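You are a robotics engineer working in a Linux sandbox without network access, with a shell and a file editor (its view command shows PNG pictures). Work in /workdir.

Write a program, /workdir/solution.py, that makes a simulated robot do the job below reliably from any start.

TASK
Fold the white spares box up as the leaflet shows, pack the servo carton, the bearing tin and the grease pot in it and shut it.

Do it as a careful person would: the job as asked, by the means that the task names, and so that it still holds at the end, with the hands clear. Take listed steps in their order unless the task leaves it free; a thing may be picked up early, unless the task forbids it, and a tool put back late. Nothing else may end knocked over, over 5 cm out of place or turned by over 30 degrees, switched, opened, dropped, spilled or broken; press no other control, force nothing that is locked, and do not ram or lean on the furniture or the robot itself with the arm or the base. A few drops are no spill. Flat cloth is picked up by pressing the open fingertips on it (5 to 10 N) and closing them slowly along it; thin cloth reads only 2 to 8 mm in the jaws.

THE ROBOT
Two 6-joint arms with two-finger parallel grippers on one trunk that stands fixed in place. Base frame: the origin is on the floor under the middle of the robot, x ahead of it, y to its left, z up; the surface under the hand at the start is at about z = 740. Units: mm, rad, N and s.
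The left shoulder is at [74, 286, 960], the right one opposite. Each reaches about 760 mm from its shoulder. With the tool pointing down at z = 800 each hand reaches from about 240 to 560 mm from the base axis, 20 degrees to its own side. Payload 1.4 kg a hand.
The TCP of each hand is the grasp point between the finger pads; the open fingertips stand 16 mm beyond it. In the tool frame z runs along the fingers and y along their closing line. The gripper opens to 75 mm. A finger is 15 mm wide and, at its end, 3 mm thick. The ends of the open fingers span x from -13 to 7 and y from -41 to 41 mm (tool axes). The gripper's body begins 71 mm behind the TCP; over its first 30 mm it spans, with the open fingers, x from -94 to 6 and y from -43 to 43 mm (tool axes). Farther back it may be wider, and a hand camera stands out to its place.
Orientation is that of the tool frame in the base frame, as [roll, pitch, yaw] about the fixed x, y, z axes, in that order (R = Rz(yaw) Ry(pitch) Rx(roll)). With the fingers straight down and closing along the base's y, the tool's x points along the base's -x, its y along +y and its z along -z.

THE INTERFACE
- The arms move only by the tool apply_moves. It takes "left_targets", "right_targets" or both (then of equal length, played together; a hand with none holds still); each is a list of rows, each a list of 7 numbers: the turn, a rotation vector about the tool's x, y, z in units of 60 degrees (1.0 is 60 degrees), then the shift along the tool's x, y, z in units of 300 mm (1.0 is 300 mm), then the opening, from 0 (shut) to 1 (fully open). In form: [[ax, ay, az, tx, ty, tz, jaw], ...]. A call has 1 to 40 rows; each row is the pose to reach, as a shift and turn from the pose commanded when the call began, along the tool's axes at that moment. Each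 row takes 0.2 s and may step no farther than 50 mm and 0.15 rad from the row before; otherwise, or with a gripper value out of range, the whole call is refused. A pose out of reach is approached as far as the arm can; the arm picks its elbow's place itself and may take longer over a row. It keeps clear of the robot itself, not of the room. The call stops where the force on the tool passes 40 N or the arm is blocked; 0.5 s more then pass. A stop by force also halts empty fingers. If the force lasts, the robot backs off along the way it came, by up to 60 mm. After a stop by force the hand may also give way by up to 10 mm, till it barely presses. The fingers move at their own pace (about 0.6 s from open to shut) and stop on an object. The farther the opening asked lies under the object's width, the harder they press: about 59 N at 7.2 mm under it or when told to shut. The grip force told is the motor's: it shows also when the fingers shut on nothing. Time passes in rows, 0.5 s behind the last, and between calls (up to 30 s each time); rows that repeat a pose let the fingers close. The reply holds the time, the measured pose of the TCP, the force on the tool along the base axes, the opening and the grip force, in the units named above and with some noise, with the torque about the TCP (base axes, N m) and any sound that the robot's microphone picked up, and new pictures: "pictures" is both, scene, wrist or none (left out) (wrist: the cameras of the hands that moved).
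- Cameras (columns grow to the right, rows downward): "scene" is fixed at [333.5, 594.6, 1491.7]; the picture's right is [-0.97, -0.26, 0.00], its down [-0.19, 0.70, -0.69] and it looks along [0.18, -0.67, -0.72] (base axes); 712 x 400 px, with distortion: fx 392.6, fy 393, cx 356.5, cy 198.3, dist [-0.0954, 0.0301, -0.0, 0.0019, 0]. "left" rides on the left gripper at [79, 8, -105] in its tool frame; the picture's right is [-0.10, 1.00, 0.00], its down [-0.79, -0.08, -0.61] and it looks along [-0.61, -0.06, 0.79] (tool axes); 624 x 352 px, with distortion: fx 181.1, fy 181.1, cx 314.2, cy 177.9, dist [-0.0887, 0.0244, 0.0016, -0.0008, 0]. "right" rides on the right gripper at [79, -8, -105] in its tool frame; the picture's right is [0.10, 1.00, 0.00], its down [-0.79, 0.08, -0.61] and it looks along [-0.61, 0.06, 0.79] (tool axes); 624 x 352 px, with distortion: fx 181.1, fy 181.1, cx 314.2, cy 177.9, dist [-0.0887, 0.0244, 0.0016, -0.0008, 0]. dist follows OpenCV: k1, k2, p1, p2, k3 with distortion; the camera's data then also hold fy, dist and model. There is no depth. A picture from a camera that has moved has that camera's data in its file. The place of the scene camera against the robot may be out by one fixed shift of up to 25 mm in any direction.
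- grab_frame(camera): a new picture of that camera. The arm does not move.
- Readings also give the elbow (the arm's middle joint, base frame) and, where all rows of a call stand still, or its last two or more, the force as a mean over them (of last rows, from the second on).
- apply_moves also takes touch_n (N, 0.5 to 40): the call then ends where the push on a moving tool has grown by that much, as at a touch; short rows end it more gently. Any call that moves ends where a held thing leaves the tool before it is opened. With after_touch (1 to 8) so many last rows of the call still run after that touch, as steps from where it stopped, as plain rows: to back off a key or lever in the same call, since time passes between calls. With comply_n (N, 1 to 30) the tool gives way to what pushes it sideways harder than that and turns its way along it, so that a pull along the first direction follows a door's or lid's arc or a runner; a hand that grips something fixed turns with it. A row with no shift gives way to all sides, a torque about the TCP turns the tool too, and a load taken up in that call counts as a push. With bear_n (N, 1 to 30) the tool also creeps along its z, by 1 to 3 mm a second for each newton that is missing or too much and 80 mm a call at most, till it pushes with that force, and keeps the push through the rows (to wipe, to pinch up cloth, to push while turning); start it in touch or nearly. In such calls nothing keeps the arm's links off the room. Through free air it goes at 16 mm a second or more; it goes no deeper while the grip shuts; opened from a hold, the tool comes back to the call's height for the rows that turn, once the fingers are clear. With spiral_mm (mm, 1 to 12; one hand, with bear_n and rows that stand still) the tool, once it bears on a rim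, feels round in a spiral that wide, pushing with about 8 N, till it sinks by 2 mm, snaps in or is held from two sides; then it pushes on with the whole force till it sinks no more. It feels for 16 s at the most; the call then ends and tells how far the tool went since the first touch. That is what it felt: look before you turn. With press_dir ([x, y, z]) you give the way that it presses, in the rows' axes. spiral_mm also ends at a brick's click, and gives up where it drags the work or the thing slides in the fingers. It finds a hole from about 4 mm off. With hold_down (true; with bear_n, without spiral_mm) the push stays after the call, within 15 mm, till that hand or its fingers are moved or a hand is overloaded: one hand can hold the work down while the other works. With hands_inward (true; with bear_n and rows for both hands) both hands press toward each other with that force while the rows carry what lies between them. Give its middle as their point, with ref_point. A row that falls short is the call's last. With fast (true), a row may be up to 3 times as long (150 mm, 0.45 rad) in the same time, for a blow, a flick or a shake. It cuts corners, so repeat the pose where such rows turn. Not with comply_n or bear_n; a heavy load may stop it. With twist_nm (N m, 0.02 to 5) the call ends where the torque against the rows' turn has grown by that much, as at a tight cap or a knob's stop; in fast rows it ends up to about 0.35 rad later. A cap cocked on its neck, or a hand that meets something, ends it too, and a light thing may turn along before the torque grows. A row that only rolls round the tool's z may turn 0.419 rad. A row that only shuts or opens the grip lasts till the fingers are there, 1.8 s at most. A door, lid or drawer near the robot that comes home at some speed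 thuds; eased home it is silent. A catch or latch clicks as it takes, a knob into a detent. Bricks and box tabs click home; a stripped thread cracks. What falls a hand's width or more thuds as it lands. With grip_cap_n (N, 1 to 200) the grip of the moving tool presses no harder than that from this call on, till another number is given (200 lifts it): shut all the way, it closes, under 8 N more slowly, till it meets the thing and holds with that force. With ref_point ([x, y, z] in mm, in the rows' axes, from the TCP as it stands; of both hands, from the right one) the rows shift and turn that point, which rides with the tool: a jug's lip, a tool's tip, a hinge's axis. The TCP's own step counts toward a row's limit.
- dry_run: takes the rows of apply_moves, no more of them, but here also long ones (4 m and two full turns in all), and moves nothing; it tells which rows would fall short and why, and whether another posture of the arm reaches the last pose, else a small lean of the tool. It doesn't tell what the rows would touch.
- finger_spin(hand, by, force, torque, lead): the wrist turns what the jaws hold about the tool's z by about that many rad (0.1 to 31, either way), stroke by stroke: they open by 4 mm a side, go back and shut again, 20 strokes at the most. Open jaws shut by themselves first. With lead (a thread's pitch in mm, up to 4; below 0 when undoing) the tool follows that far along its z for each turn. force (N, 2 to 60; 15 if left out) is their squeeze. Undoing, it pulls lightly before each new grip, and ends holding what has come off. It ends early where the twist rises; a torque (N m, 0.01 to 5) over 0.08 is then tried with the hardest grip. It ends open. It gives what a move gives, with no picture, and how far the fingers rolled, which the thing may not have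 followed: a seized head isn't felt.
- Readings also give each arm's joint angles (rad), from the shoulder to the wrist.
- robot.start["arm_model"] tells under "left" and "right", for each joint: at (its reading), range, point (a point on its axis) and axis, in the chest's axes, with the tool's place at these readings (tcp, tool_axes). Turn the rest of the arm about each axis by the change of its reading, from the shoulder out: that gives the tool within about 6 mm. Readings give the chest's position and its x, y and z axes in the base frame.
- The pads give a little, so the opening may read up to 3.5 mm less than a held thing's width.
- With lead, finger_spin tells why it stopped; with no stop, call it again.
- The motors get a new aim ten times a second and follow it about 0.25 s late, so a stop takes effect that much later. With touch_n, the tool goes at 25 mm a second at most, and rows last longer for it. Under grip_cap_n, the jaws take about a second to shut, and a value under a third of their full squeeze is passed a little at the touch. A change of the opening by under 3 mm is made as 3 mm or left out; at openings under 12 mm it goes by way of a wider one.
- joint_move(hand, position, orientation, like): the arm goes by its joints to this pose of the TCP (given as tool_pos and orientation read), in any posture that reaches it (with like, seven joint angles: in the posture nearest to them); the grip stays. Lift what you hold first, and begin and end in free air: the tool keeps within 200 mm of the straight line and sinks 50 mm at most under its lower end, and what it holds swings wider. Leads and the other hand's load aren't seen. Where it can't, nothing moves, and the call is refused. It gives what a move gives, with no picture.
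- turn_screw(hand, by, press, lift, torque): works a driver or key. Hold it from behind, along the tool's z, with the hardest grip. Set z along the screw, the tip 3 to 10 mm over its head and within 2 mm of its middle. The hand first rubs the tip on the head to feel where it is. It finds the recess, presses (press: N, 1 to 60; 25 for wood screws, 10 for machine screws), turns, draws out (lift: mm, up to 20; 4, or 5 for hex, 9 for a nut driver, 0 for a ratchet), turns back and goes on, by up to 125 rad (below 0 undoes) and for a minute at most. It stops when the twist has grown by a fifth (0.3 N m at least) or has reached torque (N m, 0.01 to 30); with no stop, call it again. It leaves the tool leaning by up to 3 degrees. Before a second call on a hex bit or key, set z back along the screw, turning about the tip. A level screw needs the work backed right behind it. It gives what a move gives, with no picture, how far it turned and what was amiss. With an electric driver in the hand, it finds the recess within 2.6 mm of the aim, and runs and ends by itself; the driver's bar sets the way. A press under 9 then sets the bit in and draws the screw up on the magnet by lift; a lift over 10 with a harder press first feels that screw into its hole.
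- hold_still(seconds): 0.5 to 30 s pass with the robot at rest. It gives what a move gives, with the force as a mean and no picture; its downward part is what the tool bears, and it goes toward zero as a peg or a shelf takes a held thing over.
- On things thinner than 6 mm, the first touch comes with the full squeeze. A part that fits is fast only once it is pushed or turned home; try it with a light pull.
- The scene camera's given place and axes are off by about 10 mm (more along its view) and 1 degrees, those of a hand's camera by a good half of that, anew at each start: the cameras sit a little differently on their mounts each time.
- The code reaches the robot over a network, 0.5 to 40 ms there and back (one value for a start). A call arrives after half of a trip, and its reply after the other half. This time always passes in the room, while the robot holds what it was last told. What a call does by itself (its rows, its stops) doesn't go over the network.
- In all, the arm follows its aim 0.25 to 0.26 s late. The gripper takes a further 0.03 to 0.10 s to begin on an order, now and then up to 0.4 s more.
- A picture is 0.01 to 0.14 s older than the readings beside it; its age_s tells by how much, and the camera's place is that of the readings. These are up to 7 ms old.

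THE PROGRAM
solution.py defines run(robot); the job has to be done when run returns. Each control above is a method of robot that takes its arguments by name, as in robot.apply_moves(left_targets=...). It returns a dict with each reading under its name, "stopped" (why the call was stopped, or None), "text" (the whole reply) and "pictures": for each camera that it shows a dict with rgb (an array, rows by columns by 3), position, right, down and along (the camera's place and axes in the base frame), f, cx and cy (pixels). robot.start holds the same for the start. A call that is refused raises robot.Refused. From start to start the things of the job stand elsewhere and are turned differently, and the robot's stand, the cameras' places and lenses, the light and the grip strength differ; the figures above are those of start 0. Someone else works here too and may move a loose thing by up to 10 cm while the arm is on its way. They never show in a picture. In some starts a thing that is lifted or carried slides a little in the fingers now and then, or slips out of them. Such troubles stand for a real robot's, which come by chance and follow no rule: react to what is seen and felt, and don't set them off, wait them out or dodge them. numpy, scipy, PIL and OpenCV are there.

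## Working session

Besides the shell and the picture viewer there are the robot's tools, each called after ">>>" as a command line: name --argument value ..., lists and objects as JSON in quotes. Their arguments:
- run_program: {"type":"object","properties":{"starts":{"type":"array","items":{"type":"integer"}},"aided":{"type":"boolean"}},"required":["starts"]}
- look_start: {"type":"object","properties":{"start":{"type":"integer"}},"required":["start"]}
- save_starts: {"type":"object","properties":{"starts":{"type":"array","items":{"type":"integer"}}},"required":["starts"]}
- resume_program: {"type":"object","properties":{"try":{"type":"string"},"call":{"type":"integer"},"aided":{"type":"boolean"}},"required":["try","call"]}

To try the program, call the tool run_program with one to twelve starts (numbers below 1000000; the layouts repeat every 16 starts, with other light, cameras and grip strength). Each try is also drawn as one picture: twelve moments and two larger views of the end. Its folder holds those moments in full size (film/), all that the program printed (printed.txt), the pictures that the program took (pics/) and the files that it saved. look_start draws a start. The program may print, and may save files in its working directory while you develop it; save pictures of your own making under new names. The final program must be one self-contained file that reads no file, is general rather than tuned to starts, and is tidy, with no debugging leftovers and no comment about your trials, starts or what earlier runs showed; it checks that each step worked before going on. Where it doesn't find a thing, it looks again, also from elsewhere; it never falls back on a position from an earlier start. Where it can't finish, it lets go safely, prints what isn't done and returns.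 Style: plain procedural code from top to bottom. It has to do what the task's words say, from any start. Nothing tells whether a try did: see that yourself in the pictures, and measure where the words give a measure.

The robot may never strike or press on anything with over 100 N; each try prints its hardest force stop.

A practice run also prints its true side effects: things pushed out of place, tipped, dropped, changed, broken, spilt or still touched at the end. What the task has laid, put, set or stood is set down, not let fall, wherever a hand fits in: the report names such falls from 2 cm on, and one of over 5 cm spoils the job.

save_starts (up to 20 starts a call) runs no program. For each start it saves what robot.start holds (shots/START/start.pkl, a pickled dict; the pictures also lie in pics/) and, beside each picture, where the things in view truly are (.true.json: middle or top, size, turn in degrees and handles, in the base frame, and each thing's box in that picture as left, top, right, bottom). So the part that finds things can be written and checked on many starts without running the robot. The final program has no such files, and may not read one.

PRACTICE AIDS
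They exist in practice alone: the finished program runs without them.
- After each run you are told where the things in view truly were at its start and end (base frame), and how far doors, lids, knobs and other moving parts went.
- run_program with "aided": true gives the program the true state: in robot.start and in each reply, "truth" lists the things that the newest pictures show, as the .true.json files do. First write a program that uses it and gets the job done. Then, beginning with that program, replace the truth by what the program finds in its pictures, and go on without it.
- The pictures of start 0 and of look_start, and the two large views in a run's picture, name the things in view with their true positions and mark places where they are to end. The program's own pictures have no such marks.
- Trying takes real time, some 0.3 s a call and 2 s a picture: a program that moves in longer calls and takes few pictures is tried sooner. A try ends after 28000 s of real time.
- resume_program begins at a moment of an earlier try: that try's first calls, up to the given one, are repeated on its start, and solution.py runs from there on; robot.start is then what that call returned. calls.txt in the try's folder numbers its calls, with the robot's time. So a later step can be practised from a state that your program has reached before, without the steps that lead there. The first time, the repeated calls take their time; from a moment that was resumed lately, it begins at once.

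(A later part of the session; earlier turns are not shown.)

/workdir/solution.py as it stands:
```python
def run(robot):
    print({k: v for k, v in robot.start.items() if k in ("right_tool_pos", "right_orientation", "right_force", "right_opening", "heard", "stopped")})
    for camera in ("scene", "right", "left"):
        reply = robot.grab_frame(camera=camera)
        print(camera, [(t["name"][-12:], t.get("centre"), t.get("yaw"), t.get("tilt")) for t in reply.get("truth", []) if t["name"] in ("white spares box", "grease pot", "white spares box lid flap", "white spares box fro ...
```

```bash
cd /workdir && grep -n "def carry_part" -A 120 src/d_ready.py
```

```text
188:def carry_part(name, point, heading, height):
189-    """Pick a part up, carry it just high enough and set it down at a point."""
190-    hand, width = "right", PARTS[name][1]
191-    S["fallen"].discard(name)
192-    past_lid = []
193-    if S["stage"] == "turned" and not inside(name, 25):
194-        past_lid = [over(hand, S["x"][BOX], S["x"][BOX + 1] - 170, height + 40)]
195-        travel({hand: past_lid})
196-    for _ in range(4):
197-        before = S["parts"][name]
198-        travel({hand: [raised(grasp_for(name), 115, JAW), raised(grasp_for(name), 75, JAW)]})
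199-        found = find_part(snap(hand), name)
200-        if found is None:
201-            find_parts([name])
202-            continue
203-        S["parts"][name] = found[0]
204-        spotted(name, found)  #D
205-        if np.hypot(*(found[0] - before)[:2]) < 15:
206-            break
207-    tip, tool, jaw, _ = grasp = grasp_for(name)
208-    move({hand: [raised(grasp, 58), (tip, tool, jaw, -1.5 * UP)]}, step=20)
209-    move({hand: [(tip, tool, 0, -UP)]}, rest=5, grip_cap_n=30)
210-    low, held = hand_pose(hand)[0][2] - TABLE, opening(hand)
211-    say("  grasp", name, held, low, ints(hand_pose(hand)[0] - tip))  #D
212-    if abs(held - width + 1) > 5:
213-        raise Trouble("the fingers did not get the " + name)
214-    S["fallen"].add(name)
215-    goal = (point + UP * low, about("z", heading - np.degrees(np.arctan2(-tool[1, 0], -tool[0, 0]))) @ tool, 0, -3 * UP)
216-    origin = (vec(*tip[:2], TABLE + low), tool, 0, -3 * UP)
217-    detour = [(pose[0], *goal[1:]) for pose in past_lid if point[1] > pose[0][1]]
218-
219-    def carry(first, last, clear):
220-        """Tells whether the part got down at the last pose."""
221-        way = [raised(pose, low + clear) for pose in (first, first, *detour, last, last)]
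222-        try:
223-            move({hand: way + [last]}, step=25, rest=1, slips=0)
224-        except Trouble as trouble:
225-            if "left the tool" in str(trouble):
226-                raise
227-            return False
228-        if opening(hand) < held - 6:
229-            raise Trouble("the %s slipped out" % name)
230-        return hand_pose(hand)[0][2] < last[0][2] + 10
231-
232-    arrived = carry(origin, goal, height)
233-    if not arrived:
234-        # The box may have been moved, so the way back leads over its lid.
235-        carry(aimed_pose(hand), origin, 165 if past_lid else height)
236-    move({hand: [(*aimed_pose(hand)[:2], held + 11, -UP)]}, rest=2, grip_cap_n=200)
237-    S["fallen"].discard(name)
238-    lift_off(hand, height=height + 30)
239-    if not arrived:
240-        raise Trouble("something was in the way of the " + name)
241-    S["parts"][name] = vec(*point[:2], np.radians(heading))
242-
243-
244-def needed_room():
245-    """Points of the table that the box will pass over."""
246-    stops = [S["x"][PLACE], S["blank place"], S["lid place"]] if S["stage"] == "body" else [S["x"][PLACE]]
247-    places = [a + f * way_to(b, a) for a, b in zip(stops, stops[1:]) for f in np.linspace(0, 1, 7)]
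248-    body = [S[key][:2] + radius * way2(angle) for key in ("lid place", "shut place")
249-            for angle in range(0, 360, 10) for radius in (40, 90, 130)]
250-    return np.vstack([blank_points(place) for place in places + [S["shut place"]]] + [body])
251-
252-
253-def well_placed(point, room, margin):
254-    reach, gap = bearing("right", point)[1], np.linalg.norm(room - point[:2], axis=1).min()
255-    return point[0] > 320 - margin and reach < 485 + margin and gap > 72 - margin
256-
257-
258-def put_aside(name):
259-    """Move a part to the nearest spot that the box will not cover and that the hand reaches well."""
260-    room, here = needed_room(), S["parts"][name][:2]
261-    others = np.array([place[:2] for other, place in S["parts"].items() if other != name])
262-    spots = [spot[:2] for spot in corners(range(330, 580, 10), range(-385, -150, 10), (0,))
263-             if well_placed(spot, room, 0) and np.linalg.norm(others - spot[:2], axis=1).min() > 76]
264-    if not spots:
265-        raise Trouble("there is no free spot for the " + name)
266-    spot = min(spots, key=lambda spot: np.linalg.norm(spot - here))
267-    carry_part(name, vec(*spot, TABLE), bearing("right", spot)[0], 62 if S["stage"] == "turned" else 42)
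268-
269-
270-def clear_table():
271-    """Move the parts out of the way of the folding."""
272-    park("left")
273-    for _ in range(7):
274-        find_parts(PARTS)
275-        room = needed_room()
276-        names = [name for name in PARTS if not well_placed(S["parts"][name], room, 12)]
277-        if not names:
278-            return
279-        for name in sorted(names, key=lambda name: S["parts"][name][1]):
280-            if not attempt("move the %s aside" % name, put_aside, name):
281-                break
282-    raise Trouble("could not move the parts out of the way")
283-
284-
285-def check_packing():
286-    """Look into the box, and then over the table for what is not in it."""
287-    travel({"right": [at(15 * S["mirror"], 30, 150, 90 + 15 * S["mirror"], (0, 10), JAW)]})
288-    shot = snap("right")
289-    found = {name: find_part(shot, name) for name in PARTS}
290-    S["parts"].update({name: part[0] for name, part in found.items() if part is not None})
291-    [spotted(name, part) for name, part in found.items() if part is not None]  #D
292-    if None in found.values():
293-        find_parts([name for name in PARTS if found[name] is None])
294-
295-
296-def packed(name):
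297-    """Whether a part is in the box and was set down there, not dropped."""
298-    return inside(name) and name not in S["fallen"]
299-
300-
301-def pack():
302-    park("left")
303-    check_packing()
304-    for name, x, y in (("grease pot", 0, -22), ("bearing tin", -42, 20), ("servo carton", 42, 20)):
305-        if not packed(name):
306-            if not inside(name, 25) and not well_placed(S["parts"][name], np.zeros((1, 2)), 25):
307-                put_aside(name)
308-            carry_part(name, at(x * S["mirror"], y, CARD, 0)[0], np.degrees(S["x"][BOX + 5]) + 90, 62)
```

```bash
cd /workdir && cat final.py && wc -l src/*.py
```

```text
#!/usr/bin/env python3
# builds the clean solution.py from src/[a-y]_*.py (drops lines that end in #D)
import glob,re,ast,builtins
text=''.join(open(f).read() for f in sorted(glob.glob('/workdir/src/[a-y]_*.py')))
text=''.join(l for l in text.splitlines(True) if not l.rstrip().endswith('#D'))
open('/workdir/solution.py','w').write(text)
tree=ast.parse(text)
defined=set(dir(builtins))
for n in ast.walk(tree):
    if isinstance(n,(ast.FunctionDef,ast.ClassDef)): defined.add(n.name)
    elif isinstance(n,ast.Name) and isinstance(n.ctx,ast.Store): defined.add(n.id)
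    elif isinstance(n,ast.arg): defined.add(n.arg)
    elif isinstance(n,ast.alias): defined.add(n.asname or n.name)
    elif isinstance(n,ast.ExceptHandler) and n.name: defined.add(n.name)
loads=[n.id for n in ast.walk(tree) if isinstance(n,ast.Name) and isinstance(n.ctx,ast.Load)]
print('undefined',set(loads)-defined)
top=[n.name for n in tree.body if isinstance(n,(ast.FunctionDef,ast.ClassDef))]+[t.id for n in tree.body if isinstance(n,ast.Assign) for t in ast.walk(n.targets[0]) if isinstance(t,ast.Name)]
print('unused',[t for t in top if t not in loads],'twice',{t for t in top if top.count(t)>1})
for f in ast.walk(tree):
    if isinstance(f,ast.FunctionDef):
        st={n.id for n in ast.walk(f) if isinstance(n,ast.Name) and isinstance(n.ctx,ast.Store)}|{a.arg for a in f.args.args}
        ld={n.id for n in ast.walk(f) if isinstance(n,ast.Name) and isinstance(n.ctx,ast.Load)}
        if st-ld-{'_'}: print('unused in',f.name,st-ld-{'_'})
keys=re.findall(r'S\["([^"]+)"\]',text); print('once',[k for k in set(keys) if keys.count(k)==1])
print(len(text.splitlines()),'lines, longest',max(map(len,text.splitlines())),'over120',sum(len(l)>120 for l in text.splitlines()))
   400 src/a_core.py
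   496 src/b_vision.py
   244 src/c_poses.py
   309 src/d_ready.py
   409 src/e_fold.py
   332 src/f_lid.py
    92 src/z_dbg.py
  2282 total
```

```bash
cd /workdir && cat src/a_core.py
```

```text
"""Fold the spares box, pack the three parts and shut it.

Lengths are in mm.  The box frame has its origin on the table under the middle
of the floor panel, y toward the lid and z up.  A hand's pose is the middle of
its fingertips and the tool's axes.
"""
import re

import cv2
import numpy as np
from scipy.ndimage import gaussian_filter1d
from scipy.optimize import least_squares
from scipy.spatial.transform import Rotation

HANDS = ("left", "right")
SIDE = {"left": 1, "right": -1}
TABLE = 740.0
CARD = 3.0
TIP = 16.0
JAW = 75.0
DOWN = np.diag([-1.0, 1.0, -1.0])
UP = np.array([0.0, 0.0, 1.0])
JOINTS = [0, 1, 3, 4, 5, 6]
DEADBAND = np.array([5.0, 12.0, 10.0, 7.0, 6.0, 9.0]) / 1000
STIFFNESS = np.array([76.0, 76.0, 76.0, 10.7, 10.7, 10.0]) * 1000
FLEX = 0.07
MOST_LEAD = 88.0
CELL = 4.0
TABLE_XS, TABLE_YS = np.arange(-260, 1000, CELL), np.arange(-700, 900, CELL)

# Per part: length, width, and the heights between which it has its colour.
PARTS = {"grease pot": (39, 39, 14, 20), "bearing tin": (48, 48, 13, 19), "servo carton": (56, 42, 0, 21)}

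# What the program knows: the robot, the arms' state and the filter's estimate.
S = {}


class Trouble(Exception):
    """A step did not work."""


# ---------------------------------------------------------------- geometry

def vec(*values):
    return np.array(values, float)


def rot(turn):
    return cv2.Rodrigues(np.asarray(turn, float))[0]


def rotvec(matrix):
    return Rotation.from_matrix(matrix).as_rotvec()


def about(axis, degrees):
    return rot(np.eye(3)["xyz".index(axis)] * np.radians(degrees))


def way2(degrees):
    return vec(np.cos(np.radians(degrees)), np.sin(np.radians(degrees)))


def wrap(angle):
    return (angle + np.pi) % (2 * np.pi) - np.pi


def unit(v):
    return v / (np.linalg.norm(v, axis=-1, keepdims=True) + 1e-12)


def blank_panels():
    """The die-cut blank: name -> (parent, point on the crease, outward way, outline)."""
    def strip(half0, y0, half1, y1):
        return [(-half0, y0), (half0, y0), (half1, y1), (-half1, y1)]

    panels = {
        "floor": (None, None, None, strip(91.5, -74.1, 91.5, 74.1)),
        "front": ("floor", (0, -74.1), (0, -1), strip(90.7, -74.1, 90.7, -125)),
        "top": ("front", (0, -125), (0, -1), strip(88.4, -125, 88.4, -132)),
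        "inner": ("top", (0, -132), (0, -1), strip(88.2, -132, 85.3, -180.5)),
        "back": ("floor", (0, 74.1), (0, 1), strip(90.5, 74.1, 90.5, 125.1)),
        "lid": ("back", (0, 125.1), (0, 1), strip(87.2, 125.1, 87.2, 262.6)),
        "flap": ("lid", (0, 262.6), (0, 1), strip(81.3, 262.6, 70, 306)),
    }
    for s, tag in ((-1, "-"), (1, "+")):
        wall = [(91.5, -70.7), (142, -70.7), (142, 70.7), (91.5, 70.7)]
        ear = [(93.6, 70.7), (140, 70.7), (140, 111.5), (131, 129.7), (93.6, 129.7)]
        wing = [(87.2, 131), (100, 136.5), (113.5, 152), (128.5, 179.5), (128.5, 240), (87.2, 257)]
        tab = [(32, -180.5), (67, -180.5), (66, -184), (33, -184)]
        panels["side" + tag] = ("floor", (91.5 * s, 0), (s, 0), [(x * s, y) for x, y in wall])
        for e, end in ((-1, "front"), (1, "back")):
            panels[end + " ear" + tag] = ("side" + tag, (117 * s, 70.7 * e), (0, e),
                                          [(x * s, y * e) for x, y in ear])
        panels["wing" + tag] = ("lid", (87.2 * s, 194), (s, 0), [(x * s, y) for x, y in wing])
        panels["tab" + tag] = ("inner", None, None, [(x * s, y) for x, y in tab])
    for name, (parent, point, way, outline) in panels.items():
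        outline = np.array(outline, float)
        if cv2.contourArea(outline.astype(np.float32), oriented=True) < 0:
            outline = outline[::-1]
        panels[name] = (parent, point, way, outline)
    return panels


PANELS = blank_panels()
CREASES = [name for name in PANELS if PANELS[name][1] is not None]

# Places in the filter's state.  An arm has joint offsets, joint sag, its camera's mount and a fresh error per picture.
ARM = {"left": 0, "right": 18}
SCENE, BOX, FOLD = 36, 42, 48
SHAKE = {"left": FOLD + len(CREASES), "right": FOLD + len(CREASES) + 6}
STATES = SHAKE["right"] + 6
PLACE = [BOX, BOX + 1, BOX + 5]


def box_frame(x=None):
    x = S["x"] if x is None else x
    return x[BOX:BOX + 3] + UP * TABLE, rot([x[BOX + 3], x[BOX + 4], 0]) @ rot(UP * x[BOX + 5])


def fold(name):
    return float(np.degrees(S["x"][FOLD + CREASES.index(name)]))


def panel_frames(x):
    """Per panel (origin, axes) that take the flat blank's coordinates to the base frame."""
    origin, axes = box_frame(x)
    frames = {"floor": (origin + axes[:, 2] * CARD / 2, axes)}
    for name, (parent, point, way, _) in PANELS.items():
        if parent is not None:
            origin, axes = frames[parent]
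            if point is not None:
                turn = rot(np.cross(vec(*way, 0), UP) * x[FOLD + CREASES.index(name)])
                pivot = vec(*point, 0)
                origin, axes = origin + axes @ (pivot - turn @ pivot), axes @ turn
            frames[name] = (origin, axes)
    return frames


# -------------------------------------------------------------- kinematics

def forward(hand, q):
    """Fingertip place, tool axes, and each joint's axis and point."""
    model = S["model"][hand]
    turn, shift, axes, points = np.eye(3), np.zeros(3), [], []
    for axis, point, angle in zip(model["axes"], model["points"], q - model["at"]):
        axes.append(turn @ axis)
        points.append(turn @ point + shift)
        step = rot(axis * angle)
        shift = shift + turn @ (point - step @ point)
        turn = turn @ step
    return turn @ model["tip"] + shift, turn @ model["tool"], np.array(axes), np.array(points)


def inverse(hand, tip, tool, q):
    """Joint angles for a pose, and by how much (mm) they miss it within the joints' range."""
    low, high = S["model"][hand]["range"].T
    for _ in range(40):
        now, axes_now, axes, points = forward(hand, q)
        error = np.r_[tip - now, 150 * rotvec(tool @ axes_now.T)]
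        if np.abs(error).max() < 0.02:
            break
        jac = np.vstack([np.cross(axes, now - points).T, 150 * axes.T])
        step = np.linalg.solve(jac.T @ jac + 10 * np.eye(6), jac.T @ error)
        q = np.clip(q + step * min(1.0, 0.3 / np.abs(step).max()), low, high)
    return q, float(np.linalg.norm(error))


def sag_levers(hand, q):
    """How the hand's weight loads each joint, in dm about its usual lever."""
    tip, tool, axes, points = forward(hand, q)
    levers = np.cross(axes, tip + tool @ vec(-40, 0, -110) - points)[:, 2]
    return (levers - vec(0, -400, -280, 0, 0, 0)) / 100


def true_joints(hand, q, x=None):
    x = S["x"] if x is None else x
    k = ARM[hand]
    return q + x[k:k + 6] + x[k + 6:k + 12] * sag_levers(hand, q)


def motor_joints(hand, tip, tool, q):
    """The readings at which the hand truly has this pose, and how far (mm) it falls short."""
    miss = 0.0
    for _ in range(2):
        off_tip, off_tool = forward(hand, true_joints(hand, q))[:2]
        read_tip, read_tool = forward(hand, q)[:2]
        q, miss = inverse(hand, tip + read_tip - off_tip, read_tool @ off_tool.T @ tool, q)
    off = true_joints(hand, q) - q
    for _ in range(2):
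        now, axes_now, axes, points = forward(hand, q + off)
        jac = np.vstack([np.cross(axes, now - points).T, 150 * axes.T])
        error = np.r_[tip - now, 150 * rotvec(tool @ axes_now.T)]
        if miss < 1:
            q = q + np.linalg.solve(jac.T @ jac + 10 * np.eye(6), jac.T @ error)
    return q, miss


def read_pose(hand, reply):
    tool = Rotation.from_euler("xyz", reply[hand + "_orientation"]).as_matrix()
    return np.array(reply[hand + "_tool_pos"]) + tool[:, 2] * TIP, tool


def read_joints(hand, reply=None):
    reply = reply or S["reply"]
    rough = np.array(reply[hand + "_joint angles"])[JOINTS]
    fine, miss = inverse(hand, *read_pose(hand, reply), rough)
    return fine if miss < 1 and np.abs(fine - rough).max() < 0.02 else rough


def wrench(load):
    """A force, or a force and a moment (N mm), as six numbers."""
    return np.r_[load, np.zeros(6 - len(load))]


def wind_up(hand, q, load):
    """How far the motors' aims must lie ahead for the fingertips to exert a load."""
    tip, _, axes, points = forward(hand, q)
    return np.hstack([np.cross(axes, tip - points), axes]) @ wrench(load) / STIFFNESS


def hand_pose(hand):
    """Where the hand truly is."""
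    q = read_joints(hand)
    return forward(hand, true_joints(hand, q) - FLEX * wind_up(hand, q, S["push"][hand]))[:2]


def aimed_pose(hand):
    """Where the hand was last sent."""
    return (*forward(hand, true_joints(hand, S["aim"][hand]))[:2], S["jaw"][hand], wrench(S["push"][hand]))


def begin(robot):
    start = robot.start
    S.update(robot=robot, reply=start, model={}, aim={}, sent={}, jaw={}, drift={}, push={}, mount={}, white={},
             parts={}, fallen=set(), rival=None, place=None, adrift=set(), clicks=0, presses=0, felt=False)
    for hand in HANDS:
        model, chest = start["arm_model"][hand], np.array(start["chest position"])
        tool = Rotation.from_matrix(np.array(model["tool_axes"]).T).as_matrix()
        S["model"][hand] = {
            "at": np.array(model["at"])[JOINTS], "axes": unit(np.array(model["axis"])[JOINTS]),
            "points": np.array(model["point"])[JOINTS] + chest, "tool": tool,
            "tip": np.array(model["tcp"]) + chest + tool[:, 2] * TIP,
            "range": np.array(model["range"])[JOINTS] + vec(0.09, -0.09)}
        S["jaw"][hand] = start[hand + "_opening"]
        resync(hand)
    arm = [0.03, 0.04, 0.04, 0.06, 0.04, 0.03, 1e-5, 0.006, 0.006, 0.01, 0.01, 0.005, 6, 4, 7, 0.01, 0.01, 0.01]
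    spread = arm + arm + [20] * 3 + [0.02] * 3 + [40, 40, 0.2, 0.001, 0.001, 3] + [0.004] * len(CREASES) + [1] * 12
    S["x"], S["cov"] = np.zeros(STATES), np.diag(np.square(spread))


# ------------------------------------------------------------------ motion
# A pose is (fingertips' middle, tool axes, jaw opening, force that the tips exert).

def tool_axes(heading, lean=(0, 0)):
    """Fingers down, the hand's bulk toward heading (degrees), the tips swung toward lean (degrees)."""
    return rot(np.cross(-UP, np.radians(vec(*lean, 0)))) @ about("z", heading) @ DOWN


def home_joints(hand, tip):
    """A posture from which the usual solution for a pose is found."""
    out = tip - S["model"][hand]["points"][0]
    return vec(np.arctan2(out[1], out[0]) * S["model"][hand]["axes"][0][2], 0.8, 1.3, 0.9, 1.57, 0)


def reachable(hand, pose):
    """The pose, leaned outward (or else inward) as little as the arm needs to get there."""
    tip, tool = pose[:2]
    out = unit((tip - S["model"][hand]["points"][0]) * vec(1, 1, 0))
    for lean in (*range(0, 66, 2), *range(-4, -32, -2)):
        leaned = rot(np.cross(-UP, out) * np.radians(lean)) @ tool
        q, miss = motor_joints(hand, tip, leaned, home_joints(hand, tip))
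        if miss < 1 and q[2] > 0.58 and q[3] < S["model"][hand]["range"][3, 1] - 0.04:
            return (tip, leaned, *pose[2:])
    raise Trouble("the %s hand does not reach %s" % (hand, np.round(tip)))


def joints_for(hand, pose, q):
    q, miss = motor_joints(hand, pose[0], pose[1], q)
    if miss > 3:
        raise Trouble("the %s hand does not reach %s" % (hand, np.round(pose[0])))
    return q


def toward(start, goal):
    """The pose, or as much of the way to it as one row may go."""
    shift, turn = goal[0] - start[0], rotvec(start[1].T @ goal[1])
    share = 1 / max(1.0, np.linalg.norm(shift) / 47, np.linalg.norm(turn) / 0.145)
    return start[0] + share * shift, start[1] @ rot(share * turn)


def row(sent, pose, jaw):
    (tip0, tool0), (tip, tool) = sent, pose
    shift = tool0.T @ (tip - tool[:, 2] * TIP - tip0 + tool0[:, 2] * TIP) / 300
    turn = rotvec(tool0.T @ tool) / (np.pi / 3)
    return [float(v) for v in (*turn, *shift, np.clip(jaw / JAW, 0, 1))]


def resync(hand):
    """Make the commanded pose a known one: that which the hand has now."""
    tip, tool = read_pose(hand, S["reply"])
    try:
        S["reply"] = S["robot"].joint_move(
            hand=hand, position=[float(v) for v in tip - tool[:, 2] * TIP],
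            orientation=[float(v) for v in Rotation.from_matrix(tool).as_euler("xyz")])
        S["adrift"].discard(hand)
    except S["robot"].Refused:
        S["adrift"].add(hand)
    S["sent"][hand], S["aim"][hand] = (tip, tool), read_joints(hand)
    S["drift"][hand], S["push"][hand] = np.zeros(6), np.zeros(3)


def play(tracks, slips=3, **options):
    """Run rows of (joints, jaw, force), leading the soft and sticky joints by what they need."""
    steps = {}
    for hand, track in tracks.items():
        before, pose, drift, steps[hand] = S["aim"][hand], S["sent"][hand], S["drift"][hand], []
        for q, jaw, force in track:
            drift = np.clip(drift + (q - before) / (0.25 * DEADBAND), -1, 1)
            lead = drift * DEADBAND + (1 + FLEX) * wind_up(hand, q, force)
            before, pose = q, toward(pose, forward(hand, q + lead))
            steps[hand].append((pose, jaw, q, drift, force))
    for first in range(0, max(map(len, steps.values())), 40):
        batch = {hand: steps[hand][first:first + 40] for hand in steps}
        rows = {hand + "_targets": [row(S["sent"][hand], pose, jaw) for pose, jaw, *_ in batch[hand]]
                for hand in steps}
        reply = S["reply"] = S["robot"].apply_moves(**rows, **options)
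        for hand in steps:
            S["sent"][hand], S["jaw"][hand], S["aim"][hand], S["drift"][hand], S["push"][hand] = batch[hand][-1]
        S["clicks"] += str(reply.get("heard")).count("click")
        note("move", reply)  #D
        short = [str(value) for key, value in reply.items() if "out of reach" in key]
        if reply["stopped"] or short:
            held = {hand: (S["aim"][hand], S["jaw"][hand], S["push"][hand]) for hand in HANDS}
            for hand in HANDS if reply["stopped"] else steps:
                resync(hand)
            slipped = re.search(r"row (\d+).*left the tool", reply["stopped"] or "")
            misses = [float(miss) for miss in re.findall(r"short by ([\d.]+) mm", str(short))]
            slight = not reply["stopped"] and max(misses, default=9) < 3
            if not (slipped or slight) or not slips:
                raise Trouble("a move ended early: %s" % (reply["stopped"] or short[0]))
            return play(resumed(tracks, first + (int(slipped[1]) if slipped else 40) - 1, held), slips - 1)


def resumed(tracks, index, held):
    """Tracks that go on from a row after a stop has made both arms go slack."""
    count = max(map(len, tracks.values()))
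    index, rest = min(index, count - 1), {}
    for hand in HANDS:
        track = tracks.get(hand, [held[hand]] * count)[index:]
        (q, jaw, force), start = track[0], S["aim"][hand]
        rest[hand] = [(start + f * (q - start), jaw, f * force) for f in np.linspace(0, 1, 9)[1:-1]] + track
    return rest


def move(paths, step=30.0, rest=0, **options):
    """Take each hand in straight lines through its poses, at most step mm to a row and slowly onto the table."""
    now = {hand: aimed_pose(hand) for hand in paths}
    tracks = {hand: [(S["aim"][hand],)] for hand in paths}
    for i in range(max(map(len, paths.values()))):
        goal = {hand: path[min(i, len(path) - 1)] for hand, path in paths.items()}
        goal = {hand: (*reachable(hand, pose)[:3], wrench(pose[3])) for hand, pose in goal.items()}
        turns = {hand: rotvec(now[hand][1].T @ goal[hand][1]) for hand in paths}
        shares, rows = np.linspace(0, 1, 41), np.full(40, 1e-3)
        for hand in paths:
            shift, turn = np.linalg.norm(goal[hand][0] - now[hand][0]), np.linalg.norm(turns[hand])
            change = goal[hand][3] - now[hand][3]
            push = np.linalg.norm(change[:3]) + np.linalg.norm(change[3:]) / 200
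            count = max(shift / step, shift / 40 + turn / 1.5 + push / 3.5, turn / 0.11 + push / 3.5, turn * 60 / step)
            heights = np.linspace(*(pose[0][2] - TABLE + 6 * pose[3][2] for pose in (now[hand], goal[hand])), 41)
            rows = np.maximum(rows, np.maximum(count / 40, -np.diff(np.clip(heights, -7, 15)) / 4))
        rows = np.r_[0, np.cumsum(rows)]
        for hand in paths:
            for f in np.interp(np.linspace(0, rows[-1], int(np.ceil(rows[-1] - 1e-6)) + 1)[1:], rows, shares):
                tip, jaw, force = (now[hand][k] + f * (goal[hand][k] - now[hand][k]) for k in (0, 2, 3))
                q = joints_for(hand, (tip, now[hand][1] @ rot(f * turns[hand])), tracks[hand][-1][0])
                lead = np.linalg.norm(forward(hand, q + wind_up(hand, q, force))[0] - forward(hand, q)[0])
                tracks[hand].append((q, jaw, force * MOST_LEAD / max(lead, MOST_LEAD)))
        now = goal
    play({hand: track[1:] + track[-1:] * rest for hand, track in tracks.items()}, **options)


def travel(paths):
    """Take each hand through its poses in free air, by its joints."""
    tracks = {}
    for hand, path in paths.items():
        q, jaw, tracks[hand] = S["aim"][hand], S["jaw"][hand], []
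        for pose in path:
            goal = joints_for(hand, reachable(hand, pose), home_joints(hand, pose[0]))
            shares = np.linspace(0, 1, 41)
            way = [forward(hand, q + f * (goal - q))[:2] for f in shares]
            rows = np.cumsum([0] + [max(np.linalg.norm(b[0] - a[0]) / 38, np.linalg.norm(rotvec(a[1].T @ b[1])) / 0.115)
                                    + 1e-6 for a, b in zip(way, way[1:])])
            for f in np.interp(np.linspace(0, rows[-1], int(np.ceil(rows[-1])) + 1)[1:], rows, shares):
                tracks[hand].append((q + f * (goal - q), jaw + f * (pose[2] - jaw), np.zeros(3)))
            q, jaw = goal, pose[2]
    count = max(map(len, tracks.values()))
    play({hand: track + track[-1:] * (count - len(track)) for hand, track in tracks.items()})
    for hand in S["adrift"] & set(paths):
        resync(hand)
```

```bash
cd /workdir && cat src/c_poses.py && sed -n 120,187p src/d_ready.py
```

```text
# ---------------------------------------------------------- poses about the box
# These are given in the box frame with x away from the robot while the box lies flat.  Where
# the lid points to the right, everything is mirrored and the hands change roles.

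def plan_frame(place=None):
    x, y, yaw = S["x"][PLACE] if place is None else place
    return vec(x, y, TABLE), rot(UP * yaw) @ np.diag([S["mirror"], 1, 1])


def placed(tip, tool, jaw, force=(0, 0, 0), frame=None):
    origin, axes = frame or plan_frame()
    return origin + axes @ tip, axes @ tool * vec(1, S["mirror"], 1), jaw, axes @ vec(*force)


def at(x, y, z, heading, lean=(0, 0), jaw=0.0, force=(0, 0, 0), pad=0, frame=None):
    """A hand's pose; with pad (1 or -1) the place is that of one finger."""
    tool = tool_axes(heading, lean)
    return placed(vec(x, y, z) - tool[:, 1] * pad * jaw / 2, tool, jaw, force, frame)


def fingers(hand, pad=0):
    """Where a hand's fingertips are in the box frame; with pad, one of them."""
    (tip, tool), (origin, axes) = hand_pose(hand), plan_frame()
    return (tip + tool[:, 1] * pad * S["mirror"] * opening(hand) / 2 - origin) @ axes


def opening(hand):
    return S["reply"][hand + "_opening"]


def panel(name, side):
    """The name of the far (1) or near (-1) one of a pair of panels."""
    return name + ("+" if side * S["mirror"] > 0 else "-")


def table_place(x, y, degrees):
    """A place for the box, mirrored if need be."""
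    return vec(x, y * S["mirror"], np.radians(90 + (degrees - 90) * S["mirror"]))


def way_to(goal, start=None):
    change = goal - (S["x"][PLACE] if start is None else start)
    return vec(*change[:2], wrap(change[2]))


def lies_at(goal, shift, degrees):
    change = way_to(goal)
    return np.hypot(*change[:2]) < shift and abs(change[2]) < np.radians(degrees)


def bearing(hand, point):
    """The direction (degrees) and distance of a point from an arm's foot."""
    out = point[:2] - S["model"][hand]["points"][0, :2]
    return np.degrees(np.arctan2(out[1], out[0])), np.linalg.norm(out)


def wrist_turn(hand, pose):
    """By how many degrees a hand with its fingers down is turned on its arm."""
    heading = np.arctan2(-pose[1][1, 0], -pose[1][0, 0])
    return abs(np.degrees(wrap(heading - np.radians(bearing(hand, pose[0])[0]))))


def over(hand, x, y, z, turn=0.0, lean=(0, 0), jaw=JAW):
    """A pose over a point of the table that comes easily to the arm."""
    return vec(x, y, TABLE + z), tool_axes(bearing(hand, vec(x, y))[0] + turn, lean), jaw, np.zeros(3)


def raised(pose, height, jaw=None):
    """The pose at another height over the table, with no force."""
    return vec(*pose[0][:2], TABLE + height), pose[1], pose[2] if jaw is None else jaw, np.zeros(3)


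def parked(hand):
    return over(hand, 330, 340 * SIDE[hand], 170)


def park(*hands):
    travel({hand: [parked(hand)] for hand in hands})


def standing_by(hand):
    """A pose close by, but out of the other hand's way."""
    tip, *rest = viewpoint(hand)
    return (tip + vec(0, 80 * SIDE[hand], 0), *rest)


def come_over(hand, pose):
    """Bring a hand to a pose while the other makes room."""
    travel({other: [pose if other == hand else standing_by(other)] for other in HANDS})


def lift_off(*hands, height=85):
    """Stop pushing and go straight up."""
    move({hand: [(*aimed_pose(hand)[:3], np.zeros(3)), raised(aimed_pose(hand), height)] for hand in hands})


def let_go(hand, height=85):
    move({hand: [(*aimed_pose(hand)[:3], np.zeros(3))]})
    move({hand: [(*aimed_pose(hand)[:2], 30, np.zeros(3))]}, rest=2, grip_cap_n=200)
    lift_off(hand, height=height)


def withdraw():
    """Whatever the hands were doing: slacken, open them a little and take them up."""
    for hand in sorted(HANDS, key=lambda hand: -hand_pose(hand)[0][2]):
        tip, tool = hand_pose(hand)
        loose = (tip, tool, min(opening(hand) + 14, JAW), np.zeros(3))
        for aside in (0, 50, 100):
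            try:
                move({hand: [(*hand_pose(hand), *loose[2:])]}, rest=2, grip_cap_n=200)
                move({hand: [raised((tip + vec(0, aside * SIDE[hand], 0), *loose[1:]), max(tip[2] - TABLE + 45, 125))]})
                break
            except (Trouble, S["robot"].Refused):
                resync(hand)


def attempt(aim, step, *arguments):
    """Run a step; if it goes wrong, take the hands away.  Tells whether it ran through."""
    try:
        step(*arguments)
        return True
    except (Trouble, S["robot"].Refused) as trouble:
        S["trouble"] = str(trouble)
        print("While trying to %s: %s" % (aim, trouble))
        mishap(trouble)  #D
        withdraw()
        loosen_box(15, 5)
        return False


def hold(hand, x, y, heading, lean):
    """Press a flat panel to the table with closed fingers."""
    pose = at(x, y, CARD + 1, heading, lean, 0, (0, 0, -16))
    come_over(hand, raised(pose, 85))
    move({hand: [raised(pose, -3), pose]})


def braced(hand, other, pose):
    """Move one hand while the other, which holds the box down, takes up half of its push."""
    tip, tool, jaw, force = aimed_pose(other)
    move({hand: [pose], other: [(tip, tool, jaw, force[:3] * UP - pose[3] * vec(0.5, 0.5, 0))]}, step=8, rest=1)


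def steer(hand, poses, within=4.0, tries=3):
    """Follow poses against a load, adding the force that each miss shows to be lacking."""
    extra = np.zeros(3)
    for tip, tool, jaw, force in poses:
        for _ in range(tries):
            move({hand: [(tip, tool, jaw, force + extra)]}, step=8, rest=1)
            miss = tip - hand_pose(hand)[0]
            now, _, axes, points = forward(hand, S["aim"][hand])
            levers = np.cross(axes, now - points)
            tsay("  miss %s F%s j%.0f" % (ints(miss @ plan_frame()[1]), ints((force + extra) @ plan_frame()[1]), opening(hand)))  #D
            extra = extra + 0.8 * np.linalg.solve(levers.T @ (levers / STIFFNESS[:, None]), miss)
            extra *= min(1.0, 5 / (np.linalg.norm(extra) + 1e-9))
            if np.linalg.norm(miss) < within:
                break


# ------------------------------------------------------- looking and checking

def viewpoint(hand, higher=0):
    """The pose from which a hand looks at the box in the present stage of the job."""
    stage = "open" if S["stage"] == "lid" and fold("back") > 20 else S["stage"]
    lid_hand, front_hand = {
        "body": ((-35, 150, 125, 0, (0, -12), JAW), (-35, -150, 130, 0, (0, 12), JAW)),
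        "lid": ((20, 230, 120, 0, (0, -12), JAW), (10, -110, 125, 0, (0, 12), JAW)),
        "open": ((-40, 330, 200, 0, (0, -15), JAW), (20, -110, 135, 0, (0, 12), JAW)),
        "turning": ((-170, -10, 170, 75, (12, 0), JAW), (170, -30, 170, 90, (-12, 0), JAW)),
        "turned": ((-165, 45, 145, 45, (25, 25), JAW), (160, 20, 140, 180, (-35, 0), 0))}[stage]
    pose = at(*(lid_hand if hand == S["hands"][0] else front_hand))
    return raised(pose, pose[0][2] - TABLE + higher)


def matched(found):
    return found[2] > max(100, 0.42 * found[3])


def may_spring_back(*flat):
    """Keep what is expected so far, with these folds about flat, as a rival to what will be expected next."""
    now = S["x"].copy(), S["cov"].copy()
    for name in flat:
        know(name, 1, 3)
    S["rival"] = S["x"], S["cov"]
    S["x"], S["cov"] = now


def weigh_rival(shots):
    """The fit of the pictures; where there are two beliefs, the one that they bear out better is kept."""
    trials = []
    for S["x"], S["cov"] in [(S["x"], S["cov"])] + [S["rival"]] * bool(S["rival"]):
        loosen_box(3, 1.5)
        trials.append((fit(shots), S["x"], S["cov"]))
    if S["rival"]: say("  rivals", [t[0][2:] for t in trials])  #D
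    found, S["x"], S["cov"] = max(trials, key=lambda trial: trial[0][2] - 0.4 * trial[0][3])
    S["rival"] = None
    return found


def observe():
    """Take both hands back and find how the box lies and is folded; look from farther off if it is not there."""
    for higher in (0, 90, 40, None):
        poses = {hand: [parked(hand) if higher is None else viewpoint(hand, higher)] for hand in HANDS}
        if not attempt("look at the box", travel, poses):
            continue
        shots = [snap(camera) for camera in HANDS + ("scene",) * (higher != 0)]
        for hand in HANDS:
            if np.abs(read_joints(hand) - S["aim"][hand]).max() > 0.04:
                say("  DESYNC", hand)  #D
                resync(hand)
        found = weigh_rival(shots)
        if not matched(found):
            loosen_box(60, 20)
            found = max([fit(shots, find_box(shot, range(-45, 46, 5))) for shot in shots], key=lambda found: found[2])
        found = judge(found)  #D
        if matched(found):
            S["x"], S["cov"] = found[:2]
            return
        for name in CREASES:
            expect(name, fold(name), 10 * (fold(name) > 10 or "ear" not in name))
    raise Trouble("the box was not found again")


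def persist(aim, done, step, *arguments, tries=7):
    """Repeat a step until the pictures show that its aim is reached."""
    if not aim.startswith(S.get("skip", "")): return  #D
    if S.get("skip") and not aim.startswith("slide the box o"): S["stage"] = S["stage0"]  #D
    S["tag"], S["skip"] = aim, ""  #D
    cramped = False
    for _ in range(tries):
        if done():
            return checkpoint(aim)  #D
            return
        if S["place"] is not None and (cramped or not lies_at(S["place"], 36, 12)):
            attempt("slide the box back", slide_box if locked() else drag_blank, S["place"] + vec(9 * cramped, 0, 0))
            cramped = False
        elif not attempt(aim, step, *arguments):
            cramped = S["stage"] == "body" and "robot's body" in S["trouble"]
        observe()
    if not done():
        raise Trouble("could not " + aim)
    checkpoint(aim)  #D

def settle_blank():
    """Bring the blank to its place, and finish measuring the arms there."""
    for _ in range(10):
        if lies_at(S["blank place"], 14, 4):
            survey([(-10, 0, 150, 0, 0), (40, 20, 70, 40, 0), (-20, -50, 70, -50, -15), (20, 40, 90, 70, -20)])
        if lies_at(S["blank place"], 18, 5):
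            S["cov"][:BOX], S["cov"][:, :BOX] = 0, 0
            S["cov"][range(BOX), range(BOX)] = 1e-10
            return
        attempt("slide the flat box", drag_blank, S["blank place"])
        meet_blank()
    raise Trouble("could not move the flat box to where the hands reach it")


# -------------------------------------------------------------- the three parts

def find_parts(names):
    """Look over the table with the right hand until these parts are found."""
    missing = list(names)
    for view in ((420, -230, 195), (340, -140, 195), (480, -320, 195), (275, -140, 150), (310, -190, 150, 75),
                 (330, -300, 195, -60), (480, -110, 195), (400, 20, 195)):
        travel({"right": [over("right", *view)]})
        shot = snap("right")
        for name in list(missing):
            found = find_part(shot, name)
            if found is not None:
                S["parts"][name] = found[0]
                missing.remove(name)
                spotted(name, found)  #D
        if not missing:
            return
    raise Trouble("the %s was not found" % missing[0])


def inside(name, margin=0.0):
    """Whether a part lies on the box's floor, clear of where the wings and the flap go."""
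    origin, axes = plan_frame()
    x, y, _ = ((part_corners(name, S["parts"][name]) - origin) @ axes).T
    return np.abs(x).max() < 81 + margin and -54 - margin < y.min() and y.max() < 68 + margin


def grasp_for(name):
    """The pose round a part that comes easily to the arm and keeps clear of the chest and of other things."""
    x, y, yaw = S["parts"][name]
    length, width = PARTS[name][:2]
    ahead, boxed = bearing("right", vec(x, y))[0], S["stage"] == "turned" and inside(name, 25)
    others = np.vstack([part_corners(other, place) for other, place in S["parts"].items() if other != name])[:, :2]
    if S["stage"] == "turned":
        origin, axes = plan_frame()
        walls = EDGE_PLACE[EDGE_PANEL == 0] * vec(1, 0.95, 1) @ axes.T + origin
        others = np.vstack([others, walls[:, :2]])
    turns = np.arange(-90, 91, 15) if length == width else (np.degrees(yaw) - ahead + 90) % 180 - vec(270, 90, -90)
    jaw, options = width + (14 if boxed else 22), []
    for turn in turns[np.abs(turns) < 104]:
        for lean in (-10, 0, 12, 24)[:2 if x > 330 else 4]:
            pose = reachable("right", over("right", x, y, 4 + CARD * boxed, turn, -lean * way2(ahead + turn), jaw))
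            q = joints_for("right", pose, home_joints("right", pose[0]))
            solid = np.vstack(arm_parts("right", q, jaw)[:5])
            chest = np.maximum(solid[:, 0] - 160, solid[:, 2] - 872).min()
            pads = corners((5, -8, -20, -40)[:3 + boxed], (-jaw / 2 - 3, jaw / 2 + 3), (0,))
            spots = (pose[0] + pads @ pose[1].T)[:, :2]
            room = np.linalg.norm(spots[:, None] - others, axis=2).min()
            cost = abs(turn) / 90 + lean / 30 + 12 * abs(pose[1][2, 1]) + max(28 - chest, 0) / 3 + max(12 - room, 0) / 2
            options.append((cost, pose))
    return min(options, key=lambda option: option[0])[1]
```

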